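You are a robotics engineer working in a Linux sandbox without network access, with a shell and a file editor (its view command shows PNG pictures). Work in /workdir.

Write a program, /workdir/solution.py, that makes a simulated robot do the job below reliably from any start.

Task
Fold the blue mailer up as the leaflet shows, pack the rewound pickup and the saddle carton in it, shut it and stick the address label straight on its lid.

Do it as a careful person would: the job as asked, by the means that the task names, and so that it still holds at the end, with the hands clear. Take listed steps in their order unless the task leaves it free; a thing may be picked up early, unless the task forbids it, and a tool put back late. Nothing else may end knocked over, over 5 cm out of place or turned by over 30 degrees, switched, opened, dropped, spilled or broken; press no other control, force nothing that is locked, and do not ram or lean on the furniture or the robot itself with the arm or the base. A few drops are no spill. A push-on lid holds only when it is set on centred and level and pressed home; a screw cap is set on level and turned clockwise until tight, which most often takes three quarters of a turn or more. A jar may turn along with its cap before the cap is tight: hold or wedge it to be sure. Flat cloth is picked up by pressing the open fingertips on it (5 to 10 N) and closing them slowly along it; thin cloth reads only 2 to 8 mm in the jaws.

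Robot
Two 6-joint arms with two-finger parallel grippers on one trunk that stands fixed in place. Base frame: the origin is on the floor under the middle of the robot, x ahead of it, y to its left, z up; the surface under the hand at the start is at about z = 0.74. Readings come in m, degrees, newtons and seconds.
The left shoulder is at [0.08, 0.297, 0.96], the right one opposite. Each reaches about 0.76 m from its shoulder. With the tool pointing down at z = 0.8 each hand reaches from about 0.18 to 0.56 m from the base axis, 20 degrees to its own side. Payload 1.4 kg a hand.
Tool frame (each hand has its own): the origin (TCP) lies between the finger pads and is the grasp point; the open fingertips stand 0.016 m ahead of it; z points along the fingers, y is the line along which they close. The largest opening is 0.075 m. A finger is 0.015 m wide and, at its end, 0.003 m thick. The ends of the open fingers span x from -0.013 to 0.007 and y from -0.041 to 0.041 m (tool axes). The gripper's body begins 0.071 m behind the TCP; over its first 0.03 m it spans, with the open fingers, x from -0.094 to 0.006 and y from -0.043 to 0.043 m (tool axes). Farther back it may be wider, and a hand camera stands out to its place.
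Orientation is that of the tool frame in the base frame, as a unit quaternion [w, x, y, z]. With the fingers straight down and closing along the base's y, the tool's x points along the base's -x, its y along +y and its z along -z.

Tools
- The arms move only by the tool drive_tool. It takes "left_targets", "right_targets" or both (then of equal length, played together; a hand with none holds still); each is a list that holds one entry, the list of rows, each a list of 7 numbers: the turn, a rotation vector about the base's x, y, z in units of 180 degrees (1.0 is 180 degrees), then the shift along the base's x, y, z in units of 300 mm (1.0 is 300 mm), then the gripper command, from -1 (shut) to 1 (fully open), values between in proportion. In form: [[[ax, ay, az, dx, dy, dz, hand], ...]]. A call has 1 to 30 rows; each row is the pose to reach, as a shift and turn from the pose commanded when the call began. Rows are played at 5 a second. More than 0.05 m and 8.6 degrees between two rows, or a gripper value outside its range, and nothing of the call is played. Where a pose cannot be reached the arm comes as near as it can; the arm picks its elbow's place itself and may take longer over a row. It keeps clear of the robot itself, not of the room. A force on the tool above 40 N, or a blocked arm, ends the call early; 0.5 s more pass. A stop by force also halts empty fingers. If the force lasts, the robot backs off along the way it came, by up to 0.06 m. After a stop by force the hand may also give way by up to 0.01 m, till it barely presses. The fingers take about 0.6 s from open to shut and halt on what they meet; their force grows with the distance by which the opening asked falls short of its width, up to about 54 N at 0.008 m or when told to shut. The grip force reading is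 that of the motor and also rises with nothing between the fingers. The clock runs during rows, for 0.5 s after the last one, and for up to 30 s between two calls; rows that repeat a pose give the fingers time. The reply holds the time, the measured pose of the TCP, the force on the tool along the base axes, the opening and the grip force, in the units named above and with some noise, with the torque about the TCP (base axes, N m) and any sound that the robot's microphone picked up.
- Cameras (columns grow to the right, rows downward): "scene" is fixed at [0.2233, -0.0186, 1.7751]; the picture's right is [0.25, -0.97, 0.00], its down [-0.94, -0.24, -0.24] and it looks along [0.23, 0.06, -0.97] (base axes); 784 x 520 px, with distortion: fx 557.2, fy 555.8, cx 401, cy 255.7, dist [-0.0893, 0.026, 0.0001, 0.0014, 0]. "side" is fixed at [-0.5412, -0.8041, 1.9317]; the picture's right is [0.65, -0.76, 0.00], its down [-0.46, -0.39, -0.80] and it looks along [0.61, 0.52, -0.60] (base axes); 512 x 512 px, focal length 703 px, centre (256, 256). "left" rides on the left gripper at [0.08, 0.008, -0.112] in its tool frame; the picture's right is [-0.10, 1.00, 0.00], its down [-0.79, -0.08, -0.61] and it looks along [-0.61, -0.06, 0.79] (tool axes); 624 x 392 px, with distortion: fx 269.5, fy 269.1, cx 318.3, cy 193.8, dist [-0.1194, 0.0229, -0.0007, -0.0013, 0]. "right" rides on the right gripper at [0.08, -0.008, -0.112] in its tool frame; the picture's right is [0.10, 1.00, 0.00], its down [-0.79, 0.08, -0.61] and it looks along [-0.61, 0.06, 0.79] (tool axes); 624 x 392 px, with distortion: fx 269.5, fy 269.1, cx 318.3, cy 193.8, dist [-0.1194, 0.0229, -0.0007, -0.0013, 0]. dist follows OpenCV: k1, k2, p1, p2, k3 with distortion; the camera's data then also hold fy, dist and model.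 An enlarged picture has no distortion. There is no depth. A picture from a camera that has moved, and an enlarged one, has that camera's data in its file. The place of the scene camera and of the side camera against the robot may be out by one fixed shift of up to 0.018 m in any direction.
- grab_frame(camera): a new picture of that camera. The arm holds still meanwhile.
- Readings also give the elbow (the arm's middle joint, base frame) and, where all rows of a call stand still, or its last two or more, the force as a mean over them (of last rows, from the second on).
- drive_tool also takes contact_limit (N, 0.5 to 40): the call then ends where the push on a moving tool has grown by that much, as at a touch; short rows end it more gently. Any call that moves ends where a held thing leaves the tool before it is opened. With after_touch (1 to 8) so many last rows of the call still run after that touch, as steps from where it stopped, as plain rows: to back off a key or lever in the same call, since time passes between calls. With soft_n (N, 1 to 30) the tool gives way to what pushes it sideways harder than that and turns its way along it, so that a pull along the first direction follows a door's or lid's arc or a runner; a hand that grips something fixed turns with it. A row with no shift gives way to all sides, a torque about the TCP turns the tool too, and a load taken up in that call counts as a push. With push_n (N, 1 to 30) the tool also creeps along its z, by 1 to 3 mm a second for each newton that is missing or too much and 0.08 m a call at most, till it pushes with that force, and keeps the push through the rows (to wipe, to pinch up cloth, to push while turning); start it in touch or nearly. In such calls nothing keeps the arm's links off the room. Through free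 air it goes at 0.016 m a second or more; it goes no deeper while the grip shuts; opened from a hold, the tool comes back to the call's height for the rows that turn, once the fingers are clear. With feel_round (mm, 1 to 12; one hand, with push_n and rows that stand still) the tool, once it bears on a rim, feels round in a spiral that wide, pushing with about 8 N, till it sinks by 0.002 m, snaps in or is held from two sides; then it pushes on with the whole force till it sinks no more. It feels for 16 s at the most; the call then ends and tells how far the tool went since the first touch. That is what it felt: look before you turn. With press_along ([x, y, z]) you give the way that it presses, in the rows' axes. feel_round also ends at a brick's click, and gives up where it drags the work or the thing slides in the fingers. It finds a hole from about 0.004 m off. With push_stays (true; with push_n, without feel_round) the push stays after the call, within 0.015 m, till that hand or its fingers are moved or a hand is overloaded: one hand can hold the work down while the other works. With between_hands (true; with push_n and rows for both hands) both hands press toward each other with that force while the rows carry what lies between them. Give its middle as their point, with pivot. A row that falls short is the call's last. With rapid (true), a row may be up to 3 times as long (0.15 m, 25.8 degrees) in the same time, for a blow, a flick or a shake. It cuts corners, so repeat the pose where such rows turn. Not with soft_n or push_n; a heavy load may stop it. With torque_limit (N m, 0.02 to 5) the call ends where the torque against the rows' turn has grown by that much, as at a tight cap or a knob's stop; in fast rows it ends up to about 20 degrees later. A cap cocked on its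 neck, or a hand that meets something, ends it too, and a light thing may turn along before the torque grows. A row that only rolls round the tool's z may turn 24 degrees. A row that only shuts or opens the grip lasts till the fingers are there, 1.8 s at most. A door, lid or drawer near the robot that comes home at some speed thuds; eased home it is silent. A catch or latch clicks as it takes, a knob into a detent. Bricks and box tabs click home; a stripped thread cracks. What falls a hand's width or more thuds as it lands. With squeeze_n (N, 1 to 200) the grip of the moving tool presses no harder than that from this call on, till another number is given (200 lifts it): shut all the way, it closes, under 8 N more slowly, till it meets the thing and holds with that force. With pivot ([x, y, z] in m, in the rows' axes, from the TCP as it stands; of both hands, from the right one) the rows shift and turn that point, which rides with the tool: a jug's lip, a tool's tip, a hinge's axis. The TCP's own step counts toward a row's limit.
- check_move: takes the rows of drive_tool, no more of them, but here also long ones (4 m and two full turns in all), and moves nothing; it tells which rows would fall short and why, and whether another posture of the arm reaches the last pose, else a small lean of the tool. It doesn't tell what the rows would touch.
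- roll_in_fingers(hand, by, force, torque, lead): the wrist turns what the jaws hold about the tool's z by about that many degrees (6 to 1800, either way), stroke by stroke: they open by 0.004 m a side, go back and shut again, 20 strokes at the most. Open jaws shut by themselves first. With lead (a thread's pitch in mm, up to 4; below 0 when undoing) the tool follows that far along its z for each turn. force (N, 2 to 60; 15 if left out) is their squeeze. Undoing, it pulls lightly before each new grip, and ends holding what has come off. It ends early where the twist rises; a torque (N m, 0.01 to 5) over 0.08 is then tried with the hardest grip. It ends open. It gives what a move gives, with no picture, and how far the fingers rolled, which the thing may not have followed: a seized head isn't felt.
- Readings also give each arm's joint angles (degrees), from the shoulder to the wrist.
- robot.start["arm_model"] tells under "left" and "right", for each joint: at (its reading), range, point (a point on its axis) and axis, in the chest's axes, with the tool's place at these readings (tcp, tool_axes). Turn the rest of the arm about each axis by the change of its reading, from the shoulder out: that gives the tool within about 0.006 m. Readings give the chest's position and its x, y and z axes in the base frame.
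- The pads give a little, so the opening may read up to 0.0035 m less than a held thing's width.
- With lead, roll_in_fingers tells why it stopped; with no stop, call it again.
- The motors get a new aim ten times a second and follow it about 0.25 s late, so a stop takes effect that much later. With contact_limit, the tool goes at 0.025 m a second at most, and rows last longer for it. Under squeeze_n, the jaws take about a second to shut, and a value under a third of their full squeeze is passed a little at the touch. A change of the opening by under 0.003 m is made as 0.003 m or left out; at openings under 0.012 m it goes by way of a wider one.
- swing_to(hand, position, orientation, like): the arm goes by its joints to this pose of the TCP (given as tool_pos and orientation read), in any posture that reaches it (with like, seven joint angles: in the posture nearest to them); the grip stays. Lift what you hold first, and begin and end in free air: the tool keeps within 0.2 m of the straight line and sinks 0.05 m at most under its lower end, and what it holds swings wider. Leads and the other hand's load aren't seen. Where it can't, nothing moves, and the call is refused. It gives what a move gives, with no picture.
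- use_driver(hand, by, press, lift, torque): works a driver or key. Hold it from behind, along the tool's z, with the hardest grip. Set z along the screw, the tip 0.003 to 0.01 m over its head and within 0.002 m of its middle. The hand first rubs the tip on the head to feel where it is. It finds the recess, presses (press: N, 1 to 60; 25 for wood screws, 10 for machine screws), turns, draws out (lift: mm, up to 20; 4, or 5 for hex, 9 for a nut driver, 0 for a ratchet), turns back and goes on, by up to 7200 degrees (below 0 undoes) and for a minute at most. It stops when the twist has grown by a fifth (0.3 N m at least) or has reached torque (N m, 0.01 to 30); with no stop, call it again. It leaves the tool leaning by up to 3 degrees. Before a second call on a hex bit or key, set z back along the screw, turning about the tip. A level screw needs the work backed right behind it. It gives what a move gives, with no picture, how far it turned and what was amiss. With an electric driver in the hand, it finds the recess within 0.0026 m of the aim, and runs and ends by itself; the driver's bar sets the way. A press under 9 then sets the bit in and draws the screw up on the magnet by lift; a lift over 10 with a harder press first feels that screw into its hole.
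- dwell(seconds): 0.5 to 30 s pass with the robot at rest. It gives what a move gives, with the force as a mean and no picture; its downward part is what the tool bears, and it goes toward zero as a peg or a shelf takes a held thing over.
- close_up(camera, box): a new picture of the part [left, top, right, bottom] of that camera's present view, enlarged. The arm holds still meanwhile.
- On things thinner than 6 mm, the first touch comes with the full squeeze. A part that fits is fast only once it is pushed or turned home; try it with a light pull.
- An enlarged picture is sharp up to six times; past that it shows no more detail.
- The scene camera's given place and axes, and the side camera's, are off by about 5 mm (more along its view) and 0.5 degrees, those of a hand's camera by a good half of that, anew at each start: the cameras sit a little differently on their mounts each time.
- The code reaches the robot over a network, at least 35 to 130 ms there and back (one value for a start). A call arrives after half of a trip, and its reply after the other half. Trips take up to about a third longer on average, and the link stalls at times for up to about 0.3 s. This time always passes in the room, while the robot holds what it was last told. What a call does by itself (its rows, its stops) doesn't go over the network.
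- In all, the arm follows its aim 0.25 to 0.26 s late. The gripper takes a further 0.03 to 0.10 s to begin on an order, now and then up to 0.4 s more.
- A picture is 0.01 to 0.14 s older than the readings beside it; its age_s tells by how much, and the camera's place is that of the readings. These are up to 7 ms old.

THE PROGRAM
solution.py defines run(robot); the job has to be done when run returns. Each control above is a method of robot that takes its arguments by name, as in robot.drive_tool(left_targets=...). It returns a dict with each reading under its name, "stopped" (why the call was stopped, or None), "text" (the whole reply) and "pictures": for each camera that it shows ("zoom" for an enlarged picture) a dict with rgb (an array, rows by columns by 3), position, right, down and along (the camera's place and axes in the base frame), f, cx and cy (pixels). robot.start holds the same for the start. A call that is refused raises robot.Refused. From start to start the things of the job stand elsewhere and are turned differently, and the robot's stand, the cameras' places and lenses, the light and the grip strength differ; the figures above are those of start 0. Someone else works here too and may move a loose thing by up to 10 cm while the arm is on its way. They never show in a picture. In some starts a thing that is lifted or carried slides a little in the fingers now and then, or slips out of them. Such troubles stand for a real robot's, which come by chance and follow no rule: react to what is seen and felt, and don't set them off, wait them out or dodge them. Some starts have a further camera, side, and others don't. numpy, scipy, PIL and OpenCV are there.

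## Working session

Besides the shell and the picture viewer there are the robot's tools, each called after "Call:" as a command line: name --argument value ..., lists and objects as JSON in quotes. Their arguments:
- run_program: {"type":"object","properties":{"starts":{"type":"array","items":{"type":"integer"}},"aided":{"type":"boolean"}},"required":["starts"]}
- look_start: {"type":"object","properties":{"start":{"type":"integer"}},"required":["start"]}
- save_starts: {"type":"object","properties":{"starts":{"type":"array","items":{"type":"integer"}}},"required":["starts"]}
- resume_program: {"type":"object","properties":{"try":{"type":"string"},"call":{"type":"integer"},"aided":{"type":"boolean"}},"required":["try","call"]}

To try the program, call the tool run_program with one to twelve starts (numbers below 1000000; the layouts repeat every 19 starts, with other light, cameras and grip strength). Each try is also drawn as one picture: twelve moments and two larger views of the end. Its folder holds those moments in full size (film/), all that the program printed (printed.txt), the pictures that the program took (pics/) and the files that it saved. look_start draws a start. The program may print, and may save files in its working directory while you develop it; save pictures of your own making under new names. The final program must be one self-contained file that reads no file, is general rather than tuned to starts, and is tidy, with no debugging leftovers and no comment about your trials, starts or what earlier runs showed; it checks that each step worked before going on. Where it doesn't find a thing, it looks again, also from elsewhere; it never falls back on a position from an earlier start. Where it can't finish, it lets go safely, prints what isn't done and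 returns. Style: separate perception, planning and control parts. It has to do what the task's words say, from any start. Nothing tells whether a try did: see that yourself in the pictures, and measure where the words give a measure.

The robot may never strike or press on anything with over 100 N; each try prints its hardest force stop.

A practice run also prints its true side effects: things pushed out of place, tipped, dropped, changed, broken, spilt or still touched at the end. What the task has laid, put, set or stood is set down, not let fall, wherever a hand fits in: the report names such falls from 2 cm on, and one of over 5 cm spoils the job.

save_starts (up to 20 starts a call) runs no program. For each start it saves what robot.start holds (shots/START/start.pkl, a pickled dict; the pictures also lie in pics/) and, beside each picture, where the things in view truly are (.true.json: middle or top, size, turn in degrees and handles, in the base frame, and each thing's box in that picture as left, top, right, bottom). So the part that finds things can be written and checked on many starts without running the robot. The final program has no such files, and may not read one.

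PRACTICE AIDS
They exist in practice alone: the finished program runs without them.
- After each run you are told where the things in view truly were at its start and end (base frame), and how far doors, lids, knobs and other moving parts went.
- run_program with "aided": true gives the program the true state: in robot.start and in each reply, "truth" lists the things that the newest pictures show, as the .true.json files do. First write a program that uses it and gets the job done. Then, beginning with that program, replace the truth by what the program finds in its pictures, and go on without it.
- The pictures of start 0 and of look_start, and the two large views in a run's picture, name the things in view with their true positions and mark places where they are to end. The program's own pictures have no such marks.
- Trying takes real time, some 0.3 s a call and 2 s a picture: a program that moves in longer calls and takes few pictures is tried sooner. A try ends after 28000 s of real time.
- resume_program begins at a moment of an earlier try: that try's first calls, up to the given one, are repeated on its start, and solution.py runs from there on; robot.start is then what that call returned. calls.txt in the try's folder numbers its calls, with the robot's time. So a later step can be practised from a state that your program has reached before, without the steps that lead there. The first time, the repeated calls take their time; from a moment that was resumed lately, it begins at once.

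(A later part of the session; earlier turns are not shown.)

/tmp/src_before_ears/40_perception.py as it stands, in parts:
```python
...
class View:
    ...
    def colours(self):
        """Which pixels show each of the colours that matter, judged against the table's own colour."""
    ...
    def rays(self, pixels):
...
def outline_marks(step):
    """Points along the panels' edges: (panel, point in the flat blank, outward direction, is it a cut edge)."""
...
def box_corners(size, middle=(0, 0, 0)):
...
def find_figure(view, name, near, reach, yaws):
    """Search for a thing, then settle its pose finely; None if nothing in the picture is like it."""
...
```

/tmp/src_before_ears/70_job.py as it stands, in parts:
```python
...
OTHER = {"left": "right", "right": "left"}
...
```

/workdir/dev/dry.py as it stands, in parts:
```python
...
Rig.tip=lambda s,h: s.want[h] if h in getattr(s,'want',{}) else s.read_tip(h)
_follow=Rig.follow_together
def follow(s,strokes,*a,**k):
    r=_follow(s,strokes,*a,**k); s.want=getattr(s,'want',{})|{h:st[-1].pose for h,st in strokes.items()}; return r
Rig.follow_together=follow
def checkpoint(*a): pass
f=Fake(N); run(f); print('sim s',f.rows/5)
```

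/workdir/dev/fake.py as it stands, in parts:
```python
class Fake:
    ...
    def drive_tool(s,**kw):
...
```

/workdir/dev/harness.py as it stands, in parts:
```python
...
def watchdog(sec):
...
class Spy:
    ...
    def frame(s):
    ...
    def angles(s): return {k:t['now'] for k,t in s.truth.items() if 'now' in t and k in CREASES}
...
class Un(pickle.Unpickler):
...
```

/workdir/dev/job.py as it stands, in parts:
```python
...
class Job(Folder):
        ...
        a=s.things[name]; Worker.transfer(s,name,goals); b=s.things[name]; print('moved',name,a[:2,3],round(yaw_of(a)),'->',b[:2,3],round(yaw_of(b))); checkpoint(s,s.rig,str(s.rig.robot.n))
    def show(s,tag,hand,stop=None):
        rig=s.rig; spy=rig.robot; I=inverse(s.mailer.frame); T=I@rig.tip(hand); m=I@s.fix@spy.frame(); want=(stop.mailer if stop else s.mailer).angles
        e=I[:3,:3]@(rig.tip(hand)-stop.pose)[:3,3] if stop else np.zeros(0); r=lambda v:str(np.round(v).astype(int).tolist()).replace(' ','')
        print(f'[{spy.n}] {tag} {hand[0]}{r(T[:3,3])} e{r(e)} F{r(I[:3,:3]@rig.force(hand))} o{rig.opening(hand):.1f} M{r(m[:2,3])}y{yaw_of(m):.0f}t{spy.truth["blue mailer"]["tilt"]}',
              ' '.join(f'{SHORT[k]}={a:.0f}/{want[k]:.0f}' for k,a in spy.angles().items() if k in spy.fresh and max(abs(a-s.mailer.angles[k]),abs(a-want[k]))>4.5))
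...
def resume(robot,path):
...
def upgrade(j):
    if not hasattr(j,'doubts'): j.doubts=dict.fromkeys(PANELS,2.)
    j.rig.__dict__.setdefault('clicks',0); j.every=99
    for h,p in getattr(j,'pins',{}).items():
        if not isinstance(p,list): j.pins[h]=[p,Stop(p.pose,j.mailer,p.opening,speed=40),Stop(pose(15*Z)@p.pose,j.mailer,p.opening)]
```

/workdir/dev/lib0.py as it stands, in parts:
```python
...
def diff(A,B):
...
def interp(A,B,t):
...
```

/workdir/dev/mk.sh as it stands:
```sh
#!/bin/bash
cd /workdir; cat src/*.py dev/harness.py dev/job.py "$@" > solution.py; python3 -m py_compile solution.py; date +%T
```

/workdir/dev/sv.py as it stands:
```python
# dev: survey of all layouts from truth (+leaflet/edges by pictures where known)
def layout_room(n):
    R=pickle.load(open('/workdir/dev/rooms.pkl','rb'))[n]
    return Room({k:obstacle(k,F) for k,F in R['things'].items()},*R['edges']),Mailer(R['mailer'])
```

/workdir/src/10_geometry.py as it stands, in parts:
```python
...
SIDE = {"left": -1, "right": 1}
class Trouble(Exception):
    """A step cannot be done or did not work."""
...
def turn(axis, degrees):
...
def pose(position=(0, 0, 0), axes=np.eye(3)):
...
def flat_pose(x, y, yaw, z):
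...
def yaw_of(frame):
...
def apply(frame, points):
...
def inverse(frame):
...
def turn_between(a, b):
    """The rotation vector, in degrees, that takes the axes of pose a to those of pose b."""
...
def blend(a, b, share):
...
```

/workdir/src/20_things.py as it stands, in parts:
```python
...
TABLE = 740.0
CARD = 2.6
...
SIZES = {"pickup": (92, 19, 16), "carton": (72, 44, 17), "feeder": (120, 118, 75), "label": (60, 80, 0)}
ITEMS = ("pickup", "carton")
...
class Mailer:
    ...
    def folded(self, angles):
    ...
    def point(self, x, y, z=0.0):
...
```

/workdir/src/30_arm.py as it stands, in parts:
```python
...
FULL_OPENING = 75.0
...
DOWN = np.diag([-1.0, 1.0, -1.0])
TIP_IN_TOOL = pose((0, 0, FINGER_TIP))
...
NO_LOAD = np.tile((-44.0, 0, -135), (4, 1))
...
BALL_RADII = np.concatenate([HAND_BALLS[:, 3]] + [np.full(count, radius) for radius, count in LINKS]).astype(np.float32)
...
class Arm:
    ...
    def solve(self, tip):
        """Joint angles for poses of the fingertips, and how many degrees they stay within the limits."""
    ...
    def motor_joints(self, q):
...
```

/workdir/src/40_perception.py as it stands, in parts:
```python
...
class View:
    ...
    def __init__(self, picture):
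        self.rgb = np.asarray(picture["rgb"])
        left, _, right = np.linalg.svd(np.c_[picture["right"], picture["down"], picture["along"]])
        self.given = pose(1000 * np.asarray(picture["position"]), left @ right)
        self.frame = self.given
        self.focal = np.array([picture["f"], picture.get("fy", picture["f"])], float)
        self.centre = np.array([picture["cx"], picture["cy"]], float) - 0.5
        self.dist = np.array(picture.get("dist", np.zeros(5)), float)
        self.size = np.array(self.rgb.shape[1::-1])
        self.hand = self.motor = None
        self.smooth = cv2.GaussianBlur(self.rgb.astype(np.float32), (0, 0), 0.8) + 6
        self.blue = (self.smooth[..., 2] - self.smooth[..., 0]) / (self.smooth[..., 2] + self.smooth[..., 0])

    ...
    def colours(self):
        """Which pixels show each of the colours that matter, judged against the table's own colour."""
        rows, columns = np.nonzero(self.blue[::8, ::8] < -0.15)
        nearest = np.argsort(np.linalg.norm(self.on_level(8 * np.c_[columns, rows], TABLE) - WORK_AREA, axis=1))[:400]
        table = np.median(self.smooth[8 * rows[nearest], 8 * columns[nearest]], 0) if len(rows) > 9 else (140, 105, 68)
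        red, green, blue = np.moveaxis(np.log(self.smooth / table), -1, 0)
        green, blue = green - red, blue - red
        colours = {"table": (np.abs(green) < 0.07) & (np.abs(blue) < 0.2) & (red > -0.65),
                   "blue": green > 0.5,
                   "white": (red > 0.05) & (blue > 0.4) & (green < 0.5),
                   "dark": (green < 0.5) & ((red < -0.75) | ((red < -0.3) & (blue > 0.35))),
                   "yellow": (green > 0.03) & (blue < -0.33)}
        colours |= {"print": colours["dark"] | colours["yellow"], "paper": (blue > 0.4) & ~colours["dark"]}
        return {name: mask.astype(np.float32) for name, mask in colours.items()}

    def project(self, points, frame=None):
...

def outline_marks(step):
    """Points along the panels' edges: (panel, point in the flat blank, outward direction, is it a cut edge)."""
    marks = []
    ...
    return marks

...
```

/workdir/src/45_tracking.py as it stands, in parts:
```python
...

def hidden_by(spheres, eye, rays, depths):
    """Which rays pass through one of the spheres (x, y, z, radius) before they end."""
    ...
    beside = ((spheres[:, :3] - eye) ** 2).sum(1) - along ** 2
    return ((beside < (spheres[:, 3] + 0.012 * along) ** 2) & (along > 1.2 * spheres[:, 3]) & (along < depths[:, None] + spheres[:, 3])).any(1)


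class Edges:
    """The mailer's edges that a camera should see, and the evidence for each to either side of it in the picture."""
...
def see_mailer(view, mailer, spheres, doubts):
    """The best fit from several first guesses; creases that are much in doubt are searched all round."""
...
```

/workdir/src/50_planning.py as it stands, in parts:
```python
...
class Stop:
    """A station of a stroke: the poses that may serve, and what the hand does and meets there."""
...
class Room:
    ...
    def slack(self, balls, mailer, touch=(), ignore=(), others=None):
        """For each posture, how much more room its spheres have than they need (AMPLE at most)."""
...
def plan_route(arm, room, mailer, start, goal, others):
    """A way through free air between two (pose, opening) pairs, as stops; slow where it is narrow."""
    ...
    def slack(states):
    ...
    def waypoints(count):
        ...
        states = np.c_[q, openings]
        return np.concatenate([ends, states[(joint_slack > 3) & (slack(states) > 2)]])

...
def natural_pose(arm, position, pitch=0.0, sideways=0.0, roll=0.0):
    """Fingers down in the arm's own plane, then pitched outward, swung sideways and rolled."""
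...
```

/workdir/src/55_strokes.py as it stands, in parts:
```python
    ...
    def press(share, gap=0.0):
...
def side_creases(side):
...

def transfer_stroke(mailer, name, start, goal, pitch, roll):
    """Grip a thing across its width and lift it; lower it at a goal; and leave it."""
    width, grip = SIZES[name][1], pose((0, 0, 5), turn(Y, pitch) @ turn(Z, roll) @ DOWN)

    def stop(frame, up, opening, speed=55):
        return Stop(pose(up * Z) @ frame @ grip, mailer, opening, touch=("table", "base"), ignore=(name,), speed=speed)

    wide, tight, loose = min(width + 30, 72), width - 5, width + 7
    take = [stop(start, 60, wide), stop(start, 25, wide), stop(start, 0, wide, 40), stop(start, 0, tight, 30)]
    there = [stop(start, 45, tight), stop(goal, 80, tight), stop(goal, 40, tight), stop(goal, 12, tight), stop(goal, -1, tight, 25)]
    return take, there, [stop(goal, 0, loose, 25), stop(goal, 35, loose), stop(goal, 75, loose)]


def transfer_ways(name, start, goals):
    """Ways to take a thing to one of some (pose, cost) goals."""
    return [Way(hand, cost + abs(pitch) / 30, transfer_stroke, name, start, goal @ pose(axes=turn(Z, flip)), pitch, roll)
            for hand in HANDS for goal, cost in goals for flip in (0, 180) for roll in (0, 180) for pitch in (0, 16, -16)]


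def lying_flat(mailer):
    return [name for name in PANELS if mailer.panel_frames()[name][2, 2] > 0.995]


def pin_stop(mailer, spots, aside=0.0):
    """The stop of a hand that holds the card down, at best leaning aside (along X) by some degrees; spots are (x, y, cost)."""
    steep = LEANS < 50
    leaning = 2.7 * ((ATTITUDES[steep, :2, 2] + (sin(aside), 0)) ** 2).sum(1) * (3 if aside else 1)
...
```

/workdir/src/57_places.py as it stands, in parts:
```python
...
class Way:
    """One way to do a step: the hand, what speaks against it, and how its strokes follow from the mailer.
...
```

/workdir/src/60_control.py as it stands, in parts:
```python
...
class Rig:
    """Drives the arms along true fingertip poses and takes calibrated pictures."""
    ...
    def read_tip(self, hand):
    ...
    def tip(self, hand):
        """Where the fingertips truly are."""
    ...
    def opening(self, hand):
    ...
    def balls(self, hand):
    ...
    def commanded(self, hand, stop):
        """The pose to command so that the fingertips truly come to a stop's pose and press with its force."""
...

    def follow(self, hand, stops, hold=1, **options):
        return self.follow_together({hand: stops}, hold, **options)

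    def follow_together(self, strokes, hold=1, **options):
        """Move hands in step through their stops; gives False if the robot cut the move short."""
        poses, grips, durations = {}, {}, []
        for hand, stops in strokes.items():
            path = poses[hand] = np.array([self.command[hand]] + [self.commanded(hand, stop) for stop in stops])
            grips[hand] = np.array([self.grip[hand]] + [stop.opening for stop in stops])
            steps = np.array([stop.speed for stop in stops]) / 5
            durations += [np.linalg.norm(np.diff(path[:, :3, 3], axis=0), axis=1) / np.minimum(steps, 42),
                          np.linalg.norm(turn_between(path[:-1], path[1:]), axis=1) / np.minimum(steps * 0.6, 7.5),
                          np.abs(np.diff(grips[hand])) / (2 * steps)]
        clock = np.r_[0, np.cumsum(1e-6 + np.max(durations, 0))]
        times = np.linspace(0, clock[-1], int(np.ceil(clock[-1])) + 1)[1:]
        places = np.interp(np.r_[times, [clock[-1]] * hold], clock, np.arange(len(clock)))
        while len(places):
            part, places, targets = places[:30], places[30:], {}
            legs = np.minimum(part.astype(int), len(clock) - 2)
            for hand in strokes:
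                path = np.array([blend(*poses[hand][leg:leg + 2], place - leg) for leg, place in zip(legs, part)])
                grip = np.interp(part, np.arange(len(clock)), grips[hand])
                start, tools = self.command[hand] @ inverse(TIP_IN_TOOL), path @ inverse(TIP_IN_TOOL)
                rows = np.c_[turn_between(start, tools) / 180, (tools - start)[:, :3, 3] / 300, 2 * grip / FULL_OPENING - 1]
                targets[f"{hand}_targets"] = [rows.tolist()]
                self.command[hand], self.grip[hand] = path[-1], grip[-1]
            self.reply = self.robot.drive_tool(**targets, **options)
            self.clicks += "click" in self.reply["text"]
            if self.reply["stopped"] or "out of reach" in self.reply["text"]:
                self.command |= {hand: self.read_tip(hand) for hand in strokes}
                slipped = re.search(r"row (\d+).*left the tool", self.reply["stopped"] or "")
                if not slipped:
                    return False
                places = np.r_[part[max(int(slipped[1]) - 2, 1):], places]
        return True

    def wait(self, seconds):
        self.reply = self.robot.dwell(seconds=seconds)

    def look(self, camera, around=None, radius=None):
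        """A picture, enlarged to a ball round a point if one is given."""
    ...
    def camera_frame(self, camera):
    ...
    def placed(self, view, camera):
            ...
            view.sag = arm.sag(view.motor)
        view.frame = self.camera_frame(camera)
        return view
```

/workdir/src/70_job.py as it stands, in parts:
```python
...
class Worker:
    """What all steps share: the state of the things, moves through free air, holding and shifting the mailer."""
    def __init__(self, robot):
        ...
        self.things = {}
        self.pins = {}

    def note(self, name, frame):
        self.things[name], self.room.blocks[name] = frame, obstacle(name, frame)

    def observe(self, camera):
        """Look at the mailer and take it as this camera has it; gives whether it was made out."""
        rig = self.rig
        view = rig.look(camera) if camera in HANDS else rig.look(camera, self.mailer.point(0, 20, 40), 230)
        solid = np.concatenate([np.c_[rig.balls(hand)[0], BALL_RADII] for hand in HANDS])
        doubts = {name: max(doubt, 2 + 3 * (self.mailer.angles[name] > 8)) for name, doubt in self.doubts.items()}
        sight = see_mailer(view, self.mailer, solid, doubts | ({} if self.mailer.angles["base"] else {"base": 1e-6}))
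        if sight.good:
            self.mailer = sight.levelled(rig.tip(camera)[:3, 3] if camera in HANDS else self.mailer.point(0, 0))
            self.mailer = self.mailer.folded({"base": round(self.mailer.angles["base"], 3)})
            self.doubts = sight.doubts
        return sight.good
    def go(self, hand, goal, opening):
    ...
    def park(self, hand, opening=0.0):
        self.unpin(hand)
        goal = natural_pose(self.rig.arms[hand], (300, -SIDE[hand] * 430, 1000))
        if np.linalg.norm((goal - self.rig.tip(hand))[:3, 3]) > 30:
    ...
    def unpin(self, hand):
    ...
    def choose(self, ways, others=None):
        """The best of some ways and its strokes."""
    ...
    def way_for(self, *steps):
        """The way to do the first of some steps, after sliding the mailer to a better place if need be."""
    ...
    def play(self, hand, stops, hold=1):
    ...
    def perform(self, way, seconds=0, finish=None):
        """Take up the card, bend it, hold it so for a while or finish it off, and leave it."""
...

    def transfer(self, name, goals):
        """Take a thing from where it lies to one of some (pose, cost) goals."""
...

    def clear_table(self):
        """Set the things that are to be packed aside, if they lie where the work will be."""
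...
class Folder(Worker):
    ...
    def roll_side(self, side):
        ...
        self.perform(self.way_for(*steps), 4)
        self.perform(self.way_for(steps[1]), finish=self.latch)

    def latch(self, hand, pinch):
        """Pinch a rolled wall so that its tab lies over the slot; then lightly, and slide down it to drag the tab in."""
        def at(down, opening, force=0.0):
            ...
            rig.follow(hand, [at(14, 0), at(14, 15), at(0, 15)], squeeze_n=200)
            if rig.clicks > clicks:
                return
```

```bash
cd /workdir; python3 - <<'E'
p='src/70_job.py'; s=open(p).read()
s=s.replace('''        self.pins = {}

''','''        self.pins = {}
        self.fast = {}

''',1)
s=s.replace('''        sight = see_mailer(view, self.mailer, solid, doubts | ({} if self.mailer.angles["base"] else {"base": 1e-6}))
''','''        fast = self.fast | ({} if self.mailer.angles["base"] else {"base": 0})
        sight = see_mailer(view, self.mailer.folded(fast), solid, doubts | dict.fromkeys(fast, 1e-6))
''')
s=s.replace('''            self.mailer = self.mailer.folded({"base": round(self.mailer.angles["base"], 3)})
''','''            self.mailer = self.mailer.folded(fast)
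''')
s=s.replace('''        rig = self.rig
        start = rig.tip(hand), rig.grip[hand]
        return rig.follow(hand, plan_route(rig.arms[hand], self.room, self.mailer, start, (goal, opening), rig.balls(OTHER[hand])))
''','''        rig = self.rig
        for _ in range(3):
            start = rig.tip(hand), rig.grip[hand]
            if rig.follow(hand, plan_route(rig.arms[hand], self.room, self.mailer, start, (goal, opening), rig.balls(OTHER[hand]))):
                return
        raise Trouble(f"the {hand} arm does not get through")
''')
s=s.replace("(300, -SIDE[hand] * 430, 1000))","(300, -SIDE[hand] * 430, 1000), 14)")
s=s.replace('''        self.perform(self.way_for(steps[1]), finish=self.latch)
''','''        self.perform(self.way_for(steps[1]), finish=functools.partial(self.latch, side))
''')
s=s.replace("def latch(self, hand, pinch):","def latch(self, side, hand, pinch):")
s=s.replace('''            if rig.clicks > clicks:
                return''','''            if rig.clicks > clicks:
                self.fast |= dict.fromkeys([*side_creases(side), f"{side} front ear", f"{side} back ear"], 90)
                return''')
open(p,'w').write(s)
p='src/50_planning.py'; s=open(p).read()
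s=s.replace("states[(joint_slack > 3)","states[(joint_slack > 6)")
open(p,'w').write(s)
p='dev/job.py'; s=open(p).read()
s=s.replace("j.rig.__dict__.setdefault('clicks',0);","j.rig.__dict__.setdefault('clicks',0); j.__dict__.setdefault('fast',{});")
open(p,'w').write(s)
E
cat > dev/e33.py <<'E'
def run(robot):
    watchdog(900)
    j=resume(robot,'062_start3/ck_184.pkl'); rig=j.rig; spy=rig.robot
    j.fast=dict.fromkeys([*side_creases('left'),'left front ear','left back ear'],90); j.mailer=j.mailer.folded(j.fast)
    j.roll_side('right'); j.park('right'); j.park('left'); j.observe('scene'); checkpoint(j,rig,'box')
E
dev/mk.sh dev/e33.py; timeout 500 python3 dev/dry.py 3 2>&1 | tail -30
```

```text
00:27:44
cost inf
r ['right', 1] 10 0=feeder:-25b135 1=feeder:-21b200
r ['right', -1] 10 0=j5:-15 1=j5:-17 2=j5:-21 3=j5:-19 4=j3:-21 5=j5:-19 6=j5:-13
slide to [420.   0.] -90 from [373.  -67.1] -90
way left strokes[] 0s 22@-176c179 22@-175c179
way right pry_stroke['rightinner',(204.3,-22),64,-20,1] 0s 21@-71c-93
way right stand_stroke['right',1] 0s 58@-24c-107 60@-23c-107 62@-23c-107
way left edge_hold_stroke['front',np.float64(88.18927310562046),(-30,-93),42,-38,1,10] 0s 38@-178c179
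way right roll_stroke['right',1] 0s 64@-34c-117 55@-38c-113 43@-47c-107 43@-72c-103 40@-90c-90
sim s 126.4
```

Call:
resume_program --try "062_start3" --call 184 --aided true

```text
start 3: the program ran to its end; ended at 630 s after 47 calls; force stops 0; side effects: none; picture: runs/063_start3/film.png
truly, at the start (base frame, m): blue mailer middle [0.355, -0.138, 0.741], turned -66.0 degrees; rewound pickup middle [0.29, 0.15, 0.748], turned 126.0 degrees; blue mailer inside top [0.358, -0.136, 0.743], turned -66.0 degrees; saddle carton middle [0.476, 0.147, 0.748], turned 41.0 degrees; address label middle [0.341, -0.446, 0.815], turned -94.0 degrees; blue mailer right front ear middle [0.325, -0.263, 0.741], turned to -0.0 degrees (shut 90.0, open 0.0); blue mailer front wall middle [0.282, -0.171, 0.741], turned to 0.0 degrees (shut 90.0, open 0.0); blue mailer right outer wall middle [0.401, -0.24, 0.741], turned to -0.0 degrees (shut 90.0, open 0.0); blue mailer right wall top middle [0.414, -0.27, 0.741], turned to -0.0 degrees (shut 90.0, open 0.0); blue mailer right inner wall middle [0.427, -0.298, 0.741], turned to -0.0 degrees (shut 90.0, open 0.0); label feeder middle [0.383, -0.45, 0.777], turned -94.0 degrees; blue mailer right back ear middle [0.469, -0.198, 0.741], turned to 0.0 degrees (shut 90.0, open 0.0); blue mailer left front ear middle [0.241, -0.077, 0.741], turned to -0.0 degrees (shut 90.0, open 0.0); blue mailer back wall middle [0.428, -0.104, 0.741], turned to -0.0 degrees (shut 90.0, open 0.0); blue mailer left outer wall middle [0.309, -0.035, 0.741], turned to -0.0 degrees (shut 90.0, open 0.0); blue mailer left wall top middle [0.295, -0.006, 0.741], turned to -0.0 degrees (shut 90.0, open 0.0)
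truly, at the end (base frame, m): blue mailer middle [0.435, -0.025, 0.741], turned -84.0 degrees; rewound pickup middle [0.571, 0.193, 0.748], turned 179.0 degrees; blue mailer inside top [0.439, -0.025, 0.743], turned -84.0 degrees; saddle carton middle [0.557, 0.12, 0.748], turned 0.0 degrees; address label middle [0.341, -0.446, 0.815], turned -94.0 degrees; label feeder middle [0.383, -0.45, 0.777], turned -94.0 degrees; machine head middle [0.359, -0.591, 0.763], turned -86.0 degrees; machine head middle [0.359, -0.645, 0.763], turned -96.0 degrees; machine head middle [0.359, -0.695, 0.763], turned -87.0 degrees; blue mailer left lid wing middle [0.478, 0.073, 0.85], turned to 0.0 degrees (shut 90.0, open 0.0); blue mailer right lid wing middle [0.497, -0.112, 0.85], turned to -0.3 degrees (shut 90.0, open 0.0); blue mailer right wall top middle [0.443, -0.105, 0.8], turned to 79.7 degrees (shut 90.0, open 0.0); machine head middle [0.359, -0.749, 0.763], turned -93.0 degrees; blue mailer right front ear middle [0.414, -0.108, 0.769], turned to 89.4 degrees (shut 90.0, open 0.0); blue mailer left wall top middle [0.427, 0.055, 0.8], turned to 87.6 degrees (shut 90.0, open 0.0); blue mailer right outer wall middle [0.443, -0.108, 0.771], turned to 89.6 degrees (shut 90.0, open 0.0)
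truly, parts that move: blue mailer right front ear turns from 90 (shut) to 0 (open) degrees: -0 at the start, -0 to 90.2 on the way, 89.4 at the end; blue mailer front wall turns from 90 (shut) to 0 (open) degrees: 0 at the start, 0 to 89.3 on the way, 89.1 at the end; blue mailer right outer wall turns from 90 (shut) to 0 (open) degrees: -0 at the start, -0 to 90.5 on the way, 89.6 at the end; blue mailer right wall top turns from 90 (shut) to 0 (open) degrees: -0 at the start, -0 to 98.7 on the way, 79.7 at the end; blue mailer right inner wall turns from 90 (shut) to 0 (open) degrees: -0 at the start, -0 to 111.9 on the way, 99.5 at the end; blue mailer right back ear turns from 90 (shut) to 0 (open) degrees: 0 at the start, 0 to 90.2 on the way, 89.4 at the end; blue mailer left front ear turns from 90 (shut) to 0 (open) degrees: -0 at the start, -0 to 100.8 on the way, 89.4 at the end; blue mailer back wall turns from 90 (shut) to 0 (open) degrees: -0 at the start, -0 to 89.5 on the way, 89.5 at the end
04.3,-22),64,-20,1] 0s 21@-71c-93
[195] pin 24@-120c178  l[-33,9,-1] e[-8,-9,-6] F[0,0,23] o0.0 M[0,0]y-0t0 
[197] seen r d[1,-7,1]y-0 front=95!89 back=88 lfe=90 lbe=90 lo=90 lt=90 li=90 rfe=89 rbe=83
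[198] 4/4 r[178,-30,4] e[1,-8,-1] F[8,-3,3] o45.7 M[0,0]y0t0 front=89/95
[199] 5/5 r[146,-30,51] e[-1,-8,-8] F[3,0,-1] o45.4 M[0,0]y0t0 front=89/95 rt=36/45 ri=29/14
[200] 1/1 r[156,-26,70] e[2,-4,-3] F[-1,-1,-2] o45.0 M[0,0]y0t0 front=89/95 ro=0/-0 rt=14/20 ri=10/4
[201] seen r d[1,3,0]y-0 front=89 back=88 lfe=90 lbe=90 lo=90 lt=90 li=90 rfe=89 rbe=82 rt=20?8!14 ri=6?8!10
CK 201 201
way right stand_stroke['right',1] 0s 57@12c-82 58@-0c-90 61@-12c-99 62@-23c-107
[203] seen r d[-1,1,-1]y-0 front=86 back=88 lfe=90 lbe=90 lo=90 lt=90 li=90 rfe=88 rbe=83 rt=20?8!14 ri=6?8!10
[204] 2/2 r[194,0,12] e[2,0,-2] F[1,3,-1] o0.0 M[0,0]y-0t0 rt=14/20
[205] 6/6 r[76,-2,75] e[8,-2,3] F[9,0,3] o0.0 M[0,0]y-0t0 ro=90/90 rt=25/52 ri=10/6 rbe=90/90
[207] 2/2 r[141,-3,62] e[0,-3,0] F[0,-2,-1] o0.0 M[0,0]y-0t0 ro=50/48 rt=16/30 ri=11/6
[208] UNSEEN r d[0,0,0]y0 front=86 back=88 lfe=90 lbe=90 lo=90 lt=90 li=90 rfe=88 rbe=83?12 ro=48?12 rt=30?12!16 ri=6?8!11
CK 208 208
way left edge_hold_stroke['front',np.float64(86.49111541555509),(-30,-93),42,-38,1,10] 0s 38@-176c177
[211] seen l d[-2,-1,-1]y2 front=89 back=87 lfe=90 lbe=90 lo=90 lt=90 li=90 rfe=87 rbe=82?8 ro=48 rt=27?10!16 ri=5?8!11
[212] 4/4 l[-31,-53,42] e[-1,1,0] F[0,0,0] o2.5 M[0,2]y1t2 rt=16/27 ri=11/5
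[213] 1/1 l[-33,-54,41] e[-3,1,-2] F[0,0,12] o2.5 M[0,2]y1t2 rt=16/27 ri=11/5
way right roll_stroke['right',1] 0s 64@-34c-117 55@-38c-113 49@-58c-114 43@-72c-103 40@-90c-90
[215] seen r d[-2,-5,3]y0 front=88 back=88 lfe=90 lbe=90 lo=90 lt=90 li=90 rfe=87 rbe=82?8 ro=48 rt=23!16 ri=4?6!11
[216] 2/2 r[134,-1,63] e[2,-1,1] F[1,2,-1] o0.0 M[0,0]y0t2 rt=15/23 ri=11/4
  !![218] stopped in row 4 (right hand): the held thing left the tool; the commanded pose is now the measured one ['stopped in row 4 (right hand): the held thing left the tool; the commanded pose is now the measured one']
[219] 10/10 r[82,2,32] e[2,2,4] F[1,-3,0] o8.6 M[-2,1]y1t0 ro=90/90 rt=68/90 ri=112/90 rbe=90/90
  !![223] None ['heard: click']
[226] 2/2 r[81,0,86] e[1,0,-3] F[0,0,-1] o21.6 M[-2,1]y1t2 rt=80/90 ri=100/90
[227] seen r d[3,-1,3]y-0 front=88 back=88 lfe=90 lbe=90 lo=90 lt=90 li=90 rfe=90 rbe=90 ro=90 rt=90!80 ri=90!100
CK 227 227
[231] seen s d[22,28,2]y4 front=88 back=89 lfe=90 lbe=90 lo=90 lt=90 li=90 rfe=90 rbe=90 ro=90 rt=90!80 ri=90
CK box 231
```

```bash
cd /workdir; tail -6 runs/063*/calls.txt; ls runs/063*/film runs/063*/pics | head -40; G=0.7 python3 dev/mont.py /tmp/m.png 2 700 $(ls runs/063*/film/* | tail -4)
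```

```text
226 618.0 s drive_tool
227 618.0 s grab_frame
228 622.0 s drive_tool
229 625.1 s drive_tool
230 629.7 s drive_tool
231 629.8 s close_up
runs/063_start3/film:
00_428s.png
01_451s.png
02_451s.png
03_480s.png
04_513s.png
05_513s.png
06_543s.png
07_543s.png
08_577s.png
09_608s.png
10_608s.png
11_630s.png

runs/063_start3/pics:
229_left.json
229_left.png
235_left.json
235_left.png
239_left.json
239_left.png
244_right.json
244_right.png
248_right.json
248_right.png
250_right.json
250_right.png
255_right.json
255_right.png
259_left.json
259_left.png
263_right.json
263_right.png
276_right.json
276_right.png
280_zoom.json
280_zoom.png
```

View /tmp/m.png

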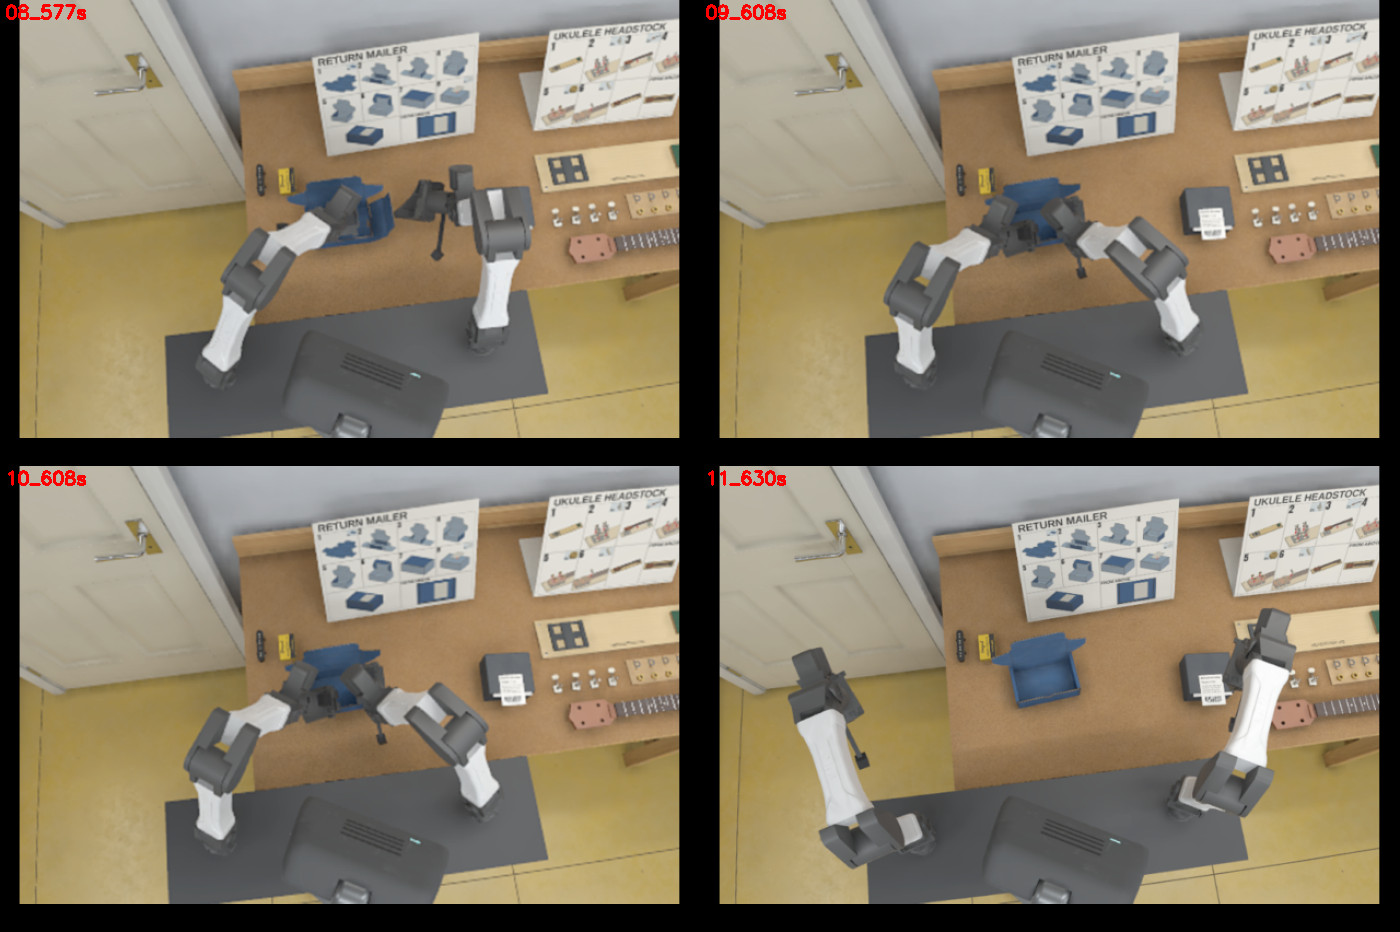

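```bash
cd /workdir; cut -c1-150 runs/063*/printed.txt | head -14; cat > dev/t1.py <<'E'
def run(robot):
    for n in ('201','208','227','box'):
        o,k,t=Un(open(f'/workdir/runs/063_start3/ck_{n}.pkl','rb')).load(); print(n,t['blue mailer']['centre'],t['blue mailer']['yaw'],o.mailer.frame[:3,3],yaw_of(o.mailer.frame))
    j=resume(robot,'063_start3/ck_227.pkl'); rig=j.rig; I=inverse(j.mailer.frame)
    j.park('right'); h='left'; arm=rig.arms[h]
    for s in j.pins[h]: print((I@s.pose)[:3,3],s.opening)
    j.unpin(h)
    goal=natural_pose(arm,(300,430,1000),14); r=plan_route(arm,j.room,j.mailer,(rig.tip(h),rig.grip[h]),(goal,0),rig.balls('right'))
    for s in r[:40:3]: q,sl=arm.solve(s.pose); print((I@s.pose)[:3,3],round(s.opening),round(s.speed),j.room.slack(arm.balls(q[None],s.opening),j.mailer))
E
dev/mk.sh dev/t1.py; timeout 500 python3 dev/dry.py 3 2>&1 | tail -30
```

```text
cost inf
r ['right', 1] 10 0=feeder:-25b135 1=feeder:-21b200
r ['right', -1] 10 0=j5:-15 1=j5:-17 2=j5:-21 3=j5:-19 4=j3:-21 5=j5:-19 6=j5:-13
slide to [420.   0.] -90 from [373.  -67.1] -90
  !![186] None ['right hand out of reach, approached as far as the arm can: row 19 (row 19: joint 4 at its end (1 is at the shoulder); short by 0.011 
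way left strokes[] 0s 22@-176c179 22@-175c179
[189] seen l d[1,1,-2]y3 front=89 back=87 lfe=90 lbe=90 lo=90 lt=90 li=90 rfe=90 rbe=87
[190] 4/4 l[-31,-53,44] e[-1,0,1] F[-1,1,0] o2.5 M[0,0]y0t0 
[191] 3/3 l[-92,-4,44] e[6,-2,1] F[1,1,2] o2.5 M[-56,44]y-3t1 
[192] 4/4 l[-45,-54,78] e[1,-1,-4] F[1,1,-1] o44.3 M[9,-5]y0t0 
[193] seen l d[7,-2,-1]y1 front=89 back=87 lfe=90 lbe=90 lo=90 lt=90 li=90 rfe=89 rbe=87
CK 193 193
way_for inf 19s
way right pry_stroke['rightinner',(204.3,-22),64,-20,1] 0s 21@-71c-93
00:31:08
201 [0.41, -0.008, 0.741] -90.0 [414.2  -9.  739.8] -89.86501851728256
208 [0.41, -0.008, 0.741] -90.0 [415.4  -7.5 738.7] -90.23600917447678
227 [0.409, -0.004, 0.743] -87.0 [408.6  -6.3 743.6] -87.98694155371257
box [0.435, -0.025, 0.741] -84.0 [437.1 -27.2 745.1] -84.38142384776125
[-31.  -48.1  36.9] 0
[-31.  -48.1  36.9] 0
[-31. -46.  37.] 44
[-44.  -47.   53.5] 44
[-56.9 -47.9  70. ] 44
[-61.9 -44.3  72. ] 43 132 [10.1]
[-77.3 -34.   78. ] 42 132 [12.3]
[-93.2 -24.8  84.3] 40 132 [13.1]
[-109.6  -16.6   90.7] 38 168 [13.1]
[-126.2   -9.4   97.3] 36 168 [13.1]
[-143.2   -3.3  104. ] 35 168 [13.1]
[-160.4    1.7  110.9] 33 168 [13.1]
[-177.7    5.7  118. ] 31 168 [13.1]
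[-195.1    8.5  125.1] 30 168 [13.1]
[-212.6   10.3  132.4] 28 168 [13.1]
[-229.9   10.9  139.8] 26 168 [13.1]
[-247.1   10.5  147.3] 24 168 [13.1]
[-264.2    9.1  154.9] 23 168 [13.1]
[-280.9    6.6  162.5] 21 168 [13.1]
sim s 5.8
```

```bash
cd /workdir; grep "186" runs/063*/printed.txt; cat > dev/t1.py <<'E'
def run(robot):
    j=resume(robot,'063_start3/ck_227.pkl'); rig=j.rig; arm=rig.arms['right']
    for p in (-14,0,14,30):
        q,s=arm.solve(natural_pose(arm,(300,-430,1000),p)); print(p,np.degrees(q),s,np.degrees(arm.motor_joints(q)))
    o,k,t=Un(open(f'/workdir/runs/063_start3/ck_193.pkl','rb')).load(); print(o.rig.reply['right_joint angles'],o.rig.reply['right_tool_pos'])
E
dev/mk.sh dev/t1.py; timeout 500 python3 dev/dry.py 3 2>&1 | tail -30
```

```text
  !![186] None ['right hand out of reach, approached as far as the arm can: row 19 (row 19: joint 4 at its end (1 is at the shoulder); short by 0.011 m and 2.0 degrees)']
00:31:27
-14 [-28.5  24.2  71.1  98.7  90.    0. ] -10.696766702991406 [-29.9  24.4  70.7 100.9  86.5  -0.3]
0 [-28.5  10.3  85.1  84.6  90.    0. ] 3.4452868184429897 [-29.9  10.7  84.7  86.6  86.5  -0.3]
14 [-28.5  -3.5  99.1  70.4  90.    0. ] 17.618351196541937 [-29.9  -3.   98.7  72.2  86.5  -0.3]
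30 [-28.5 -19.2 115.1  54.1  90.   -0. ] 33.874801100052906 [-29.9 -18.6 114.7  55.7  86.5  -0.3]
[-29.6, -3.4, 0.0, 98.7, 72.4, 86.1, -0.3] [0.2932, -0.4198, 1.0165]
sim s 0.0
```

```bash
cd /workdir
python3 - <<'E'
p='src/60_control.py'; s=open(p).read()
a=s.index("    def follow(self"); b=s.index("    def wait")
s=s[:a]+'''    def follow(self, hand, stops, hold=1, **options):
        """Move a hand through some stops and keep it at the last for some rows; gives False if the robot cut the move short."""
        poses = np.array([self.command[hand]] + [self.commanded(hand, stop) for stop in stops])
        grips = np.array([self.grip[hand]] + [stop.opening for stop in stops])
        steps = np.array([stop.speed for stop in stops]) / 5
        durations = [np.linalg.norm(np.diff(poses[:, :3, 3], axis=0), axis=1) / np.minimum(steps, 42),
                     np.linalg.norm(turn_between(poses[:-1], poses[1:]), axis=1) / np.minimum(steps * 0.6, 7.5),
                     np.abs(np.diff(grips)) / (2 * steps)]
        clock = np.r_[0, np.cumsum(1e-6 + np.max(durations, 0))]
        times = np.r_[np.linspace(0, clock[-1], int(np.ceil(clock[-1])) + 1)[1:], [clock[-1]] * hold]
        places = np.interp(times, clock, np.arange(len(clock)))
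        legs = np.minimum(places.astype(int), len(stops) - 1)
        rows = [(blend(*poses[leg:leg + 2], place - leg), grip) for leg, place, grip in zip(legs, places, np.interp(times, clock, grips))]
        while rows:
            if self.send(hand, rows[:30], **options):
                rows = rows[30:]
                continue
            slipped = re.search(r"row (\\d+).*left the tool", self.reply["stopped"] or "")
            if not slipped:
                return False
            rows = rows[max(int(slipped[1]) - 2, 1):]
            rows = self.lead_in(hand, *rows[0]) + rows[1:] if rows else []
        return True

    def lead_in(self, hand, tip, grip):
        """Rows from the present command to another that is near."""
        return [(blend(self.command[hand], tip, share), grip) for share in (0.25, 0.5, 0.75, 1)]

    def send(self, hand, rows, **options):
        """Play (pose, opening) rows; gives whether all were played. A stop slackens both arms, so the other's push is renewed."""
        start, tools = self.command[hand] @ inverse(TIP_IN_TOOL), np.array([tip for tip, _ in rows]) @ inverse(TIP_IN_TOOL)
        targets = np.c_[turn_between(start, tools) / 180, (tools - start)[:, :3, 3] / 300, [2 * grip / FULL_OPENING - 1 for _, grip in rows]]
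        self.reply = self.robot.drive_tool(**{f"{hand}_targets": [targets.tolist()]}, **options)
        self.clicks += "click" in self.reply["text"]
        self.command[hand], self.grip[hand] = rows[-1]
        if not self.reply["stopped"] and "out of reach" not in self.reply["text"]:
            return True
        self.command[hand] = self.read_tip(hand)
        if self.reply["stopped"]:
            other, stopped = OTHER[hand], self.reply["stopped"]
            pushing, self.command[other] = self.command[other], self.read_tip(other)
            if np.linalg.norm((pushing - self.command[other])[:3, 3]) > 8 and "left the tool" in stopped:
                self.send(other, self.lead_in(other, pushing, self.grip[other]))
                self.reply = self.reply | {"stopped": stopped}
        return False

'''+s[b:]
s=s.replace('''        view.frame = self.camera_frame(camera)
        return view''','''        view.frame = self.camera_frame(camera)
        view.arms = np.concatenate([np.c_[self.balls(hand)[0], BALL_RADII] for hand in HANDS])
        return view''')
open(p,'w').write(s)

p='src/40_perception.py'; s=open(p).read()
s=s.replace('''        self.hand = self.motor = None
''','''        self.hand = self.motor = None
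        self.arms = np.zeros((0, 4))
''')
s=s.replace('''        return {name: mask.astype(np.float32) for name, mask in colours.items()}
''','''        free = ~hidden_by(self.arms, self.frame[:3, 3], self.rays(np.mgrid[:self.size[1]:4, :self.size[0]:4][::-1].reshape(2, -1).T), 2000)
        free = cv2.resize(free.reshape(-(-self.size[1] // 4), -1).astype(np.float32), tuple(self.size))
        return {name: mask * free for name, mask in colours.items()}
''')
t=open('src/45_tracking.py').read()
a=t.index("def hidden_by"); b=t.index("class Edges")
h=t[a:b].replace("depths[:, None] + spheres","np.reshape(depths, (-1, 1)) + spheres")
t=t[:a]+t[b:]
s=s.replace("def outline_marks(",h+"def outline_marks(",1)
open(p,'w').write(s); open('src/45_tracking.py','w').write(t)

p='src/55_strokes.py'; s=open(p).read()
a=s.index("def transfer_stroke"); b=s.index("def lying_flat")
s=s[:a]+'''def transfer_stroke(mailer, name, start, goal, pitch, roll):
    """Grip a thing across its width and lift it; lower it at a goal, over the box's walls if that is where it goes; and leave it."""
    width, grip = SIZES[name][1], pose((0, 0, 6), turn(Y, pitch) @ turn(Z, roll) @ DOWN)

    def stop(frame, up, opening, speed=55):
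        return Stop(pose(up * Z) @ frame @ grip, mailer, opening, touch=("table", "base", "front", "back", "lid", *ITEMS), ignore=(name,), speed=speed)

    wide, tight, loose = min(width + 30, 72), width - 7, width + 4
    high = 72 if np.linalg.norm(goal[:3, 3] - mailer.point(0, 0)) < 60 else 22
    take = [stop(start, 65, wide), stop(start, 25, wide), stop(start, 0, wide, 40), stop(start, 0, tight, 30)]
    there = [stop(start, 22, tight), stop(goal, high, tight), stop(goal, high / 2, tight), stop(goal, 8, tight), stop(goal, -1, tight, 20)]
    return take, there, [stop(goal, 0, loose, 20), stop(goal, 35, loose), stop(goal, 75, loose)]


def transfer_ways(name, start, goals):
    """Ways to take a thing to one of some (pose, cost) goals."""
    return [Way(hand, cost + abs(pitch) / 30, transfer_stroke, name, start, goal @ pose(axes=turn(Z, flip)), pitch, roll)
            for hand in HANDS for goal, cost in goals for flip in (0, 180) for roll in (0, 180) for pitch in (0, 16, -16)]


def berth(mailer, name):
    """Where a thing is set down in the box: the pickup at the back, tilted so that the hand clears the lid; the carton before it."""
    return mailer.frame @ (pose((0, 34, CARD + 3), turn(X, 18)) if name == "pickup" else pose((0, -4, CARD)))


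'''+s[b:]
open(p,'w').write(s)

p='src/70_job.py'; s=open(p).read()
s=s.replace('''        solid = np.concatenate([np.c_[rig.balls(hand)[0], BALL_RADII] for hand in HANDS])
''','''        solid = np.concatenate([view.arms] + [spheres_in(name, self.things[name]) for name in ITEMS if name in self.room.blocks])
''')
a=s.index("    def transfer(self"); b=s.index("    def clear_table")
s=s[:a]+'''    def spot(self, name, camera, reach=30, yaws=np.arange(-24, 25, 8)):
        """Look for a thing round where it was, and take it as this camera has it; gives whether it was seen."""
        was = self.things[name]
        view = self.rig.look(camera) if camera in HANDS or reach > 150 else self.rig.look(camera, was[:3, 3], reach + 70)
        frame = find_figure(view, name, was[:3, 3], reach, yaw_of(was) + yaws)
        if frame is not None:
            self.note(name, frame)
        return frame is not None

    def search(self, name):
        """Find a thing that is not where it was, with the arms out of the way."""
        for hand in HANDS:
            self.park(hand)
        if not any(self.spot(name, "scene", reach, np.arange(-88, 89, 8)) for reach in (130, 400)):
            raise Trouble(f"the {name} is not to be seen")

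    def fetch(self, name, goals):
        """Grip a thing and lift it; gives the hand and the stops that take it on to one of some (pose, cost) goals and leave it."""
        for _ in range(6):
            was = self.things[name]
            way, (take, there, back) = self.choose(transfer_ways(name, was, goals))
            self.park(OTHER[way.hand])
            self.unpin(way.hand)
            self.go(way.hand, take[0].pose, take[0].opening)
            if not self.spot(name, way.hand):
                self.search(name)
            elif np.linalg.norm((self.things[name] - was)[:3, 3]) < 15:
                take, there, back = transfer_stroke(self.mailer, name, self.things[name], *way.details[2:])
                self.play(way.hand, take, hold=4)
                self.play(way.hand, there[:1])
                if self.holds(way.hand, name):
                    return way.hand, inverse(take[-1].pose) @ self.things[name], there[1:], back
                self.play(way.hand, take[2::-1])
        raise Trouble(f"the {name} cannot be gripped")

    def holds(self, hand, name):
        return abs(self.rig.opening(hand) + 1 - SIZES[name][1]) < 3.5

    def transfer(self, name, goals, in_box=False):
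        """Take a thing from where it lies to one of some (pose, cost) goals; gives whether it got there."""
        hand, in_hand, there, back = self.fetch(name, goals)
        arm = self.rig.arms[hand]
        del self.room.blocks[name]
        arm.load = apply(in_hand, box_corners(np.maximum(np.subtract(SIZES[name], 18), 0), (0, 0, 12))[::2])
        self.go(hand, there[0].pose, there[0].opening)
        arm.load = NO_LOAD
        if in_box and self.observe(hand):
            there, back = ([stop.at(self.mailer.frame) for stop in stops] for stops in (there, back))
        self.play(hand, there)
        arrived = self.holds(hand, name)
        self.play(hand, back[:1], hold=3)
        self.play(hand, back[1:])
        placed = back[0].pose @ in_hand
        self.note(name, flat_pose(*placed[:2, 3], yaw_of(placed), TABLE + CARD * in_box))
        return arrived

'''+s[b:]
s=s.replace('''    def latch(self''','''    def pack(self):
        for name in ITEMS:
            self.transfer(name, [(berth(self.mailer, name), 0)], in_box=True)

    def latch(self''')
open(p,'w').write(s)

p='src/20_things.py'; s=open(p).read()
s=s.rstrip('\n')+'''


def spheres_in(name, frame):
    """Spheres (x, y, z, radius) that roughly fill a thing that is to be packed."""
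    length, width, height = SIZES[name]
    middles = itertools.product(np.linspace(8 - length / 2, length / 2 - 8, 7), np.linspace(8 - width / 2, width / 2 - 8, 3), [height / 2])
    return np.c_[apply(frame, list(middles)), np.full(21, 12.0)]


'''
open(p,'w').write(s)
p='dev/job.py'; s=open(p).read()
a=s.index("    def transfer(s"); b=s.index("    def show(")
s=s[:a]+'''    def true_item(s,name):
        t=s.rig.robot.truth.get({'pickup':'rewound pickup','carton':'saddle carton','feeder':'label feeder'}[name]); return f"{np.round(np.array(t['centre'])*1000).astype(int).tolist()} {t['yaw']:.0f} t{t.get('tilt')}" if t else '-'
    def transfer(s,name,goals,**k):
        ok=Worker.transfer(s,name,goals,**k); b=s.things[name]; print('moved',name,ok,'->',b[:2,3],round(yaw_of(b))); checkpoint(s,s.rig,str(s.rig.robot.n)); return ok
    def spot(s,name,cam,*a):
        was=s.things[name]; ok=Worker.spot(s,name,cam,*a); b=s.things[name]; print(f'[{s.rig.robot.n}] spot',name,cam,ok,b[:2,3],round(yaw_of(b)),'d',(b-was)[:2,3],'true',s.true_item(name)); return ok
'''+s[b:]
open(p,'w').write(s)
p='dev/dry.py'; s=open(p).read()
a=s.index("_follow=Rig"); b=s.index("def checkpoint")
s=s[:a]+'''_follow=Rig.follow
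def follow(s,h,st,*a,**k):
    r=_follow(s,h,st,*a,**k); s.want=getattr(s,'want',{})|{h:st[-1].pose}; s.clicks+=1; return r
Rig.follow=follow
Job.spot=Job.holds=lambda *a:True
'''+s[b:]
open(p,'w').write(s)
E
cat > dev/e34.py <<'E'
def run(robot):
    watchdog(900)
    j=resume(robot,'063_start3/ck_box.pkl'); rig=j.rig; spy=rig.robot
    j.rig.command={h:rig.read_tip(h) for h in HANDS} if 0 else j.rig.command
    j.pack(); j.park('right'); j.park('left'); j.observe('scene'); checkpoint(j,rig,'packed')
E
dev/mk.sh dev/e34.py; timeout 500 python3 dev/dry.py 3 2>&1 | tail -30
```

```text
00:36:57
l ['pickup', 16, 180] 12 5=j5:-24 6=j5:-24 7=j5:-24 8=j5:-24 9=j5:-24 10=j5:-24 11=j5:-24
l ['pickup', 16, 180] 12 5=tuck:-5b104 6=tuck:-4b104 7=tuck:-13b200 8=tuck:-16b200 9=tuck:-16b200 10=tuck:-4b104 11=tuck:-5b104
l ['pickup', 0, 0] 12 0=j5:-50 1=j5:-50 2=j5:-50 3=j5:-50 4=j5:-50 5=tuck:-4b104 6=tuck:-4b104
l ['pickup', 0, 180] 12 0=j3:-90 1=j3:-90 2=j3:-90 3=j3:-90 4=j3:-90 5=j5:-16 6=j5:-16
l ['pickup', 0, 0] 12 0=j5:-50 1=j5:-50 2=j5:-50 3=j5:-50 4=j5:-50 5=j5:-16 6=j5:-16
l ['pickup', 0, 180] 12 0=j3:-90 1=j3:-90 2=j3:-90 3=j3:-90 4=j3:-90 5=tuck:-4b104 6=tuck:-4b104
r ['pickup', 0, 0] 12 0=j5:-90 1=j5:-90 2=j5:-90 3=j5:-90 4=j5:-90 5=j5:2 6=j5:2
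r ['pickup', 0, 180] 12 0=j3:-90 1=j3:-90 2=j3:-90 3=j3:-90 4=j3:-90 5=tuck:-4b104 6=tuck:-5b200
Traceback (most recent call last):
  File "/workdir/dev/dry.py", line 21, in <module>
    f=Fake(N); run(f); print('sim s',f.rows/5)
               ~~~^^^
  File "<string>", line 2201, in run
  File "<string>", line 2013, in pack
  File "<string>", line 2115, in transfer
  File "<string>", line 1962, in transfer
  File "<string>", line 1942, in fetch
  File "<string>", line 2107, in choose
  File "<string>", line 1853, in choose
Trouble: no way to reach the card
```

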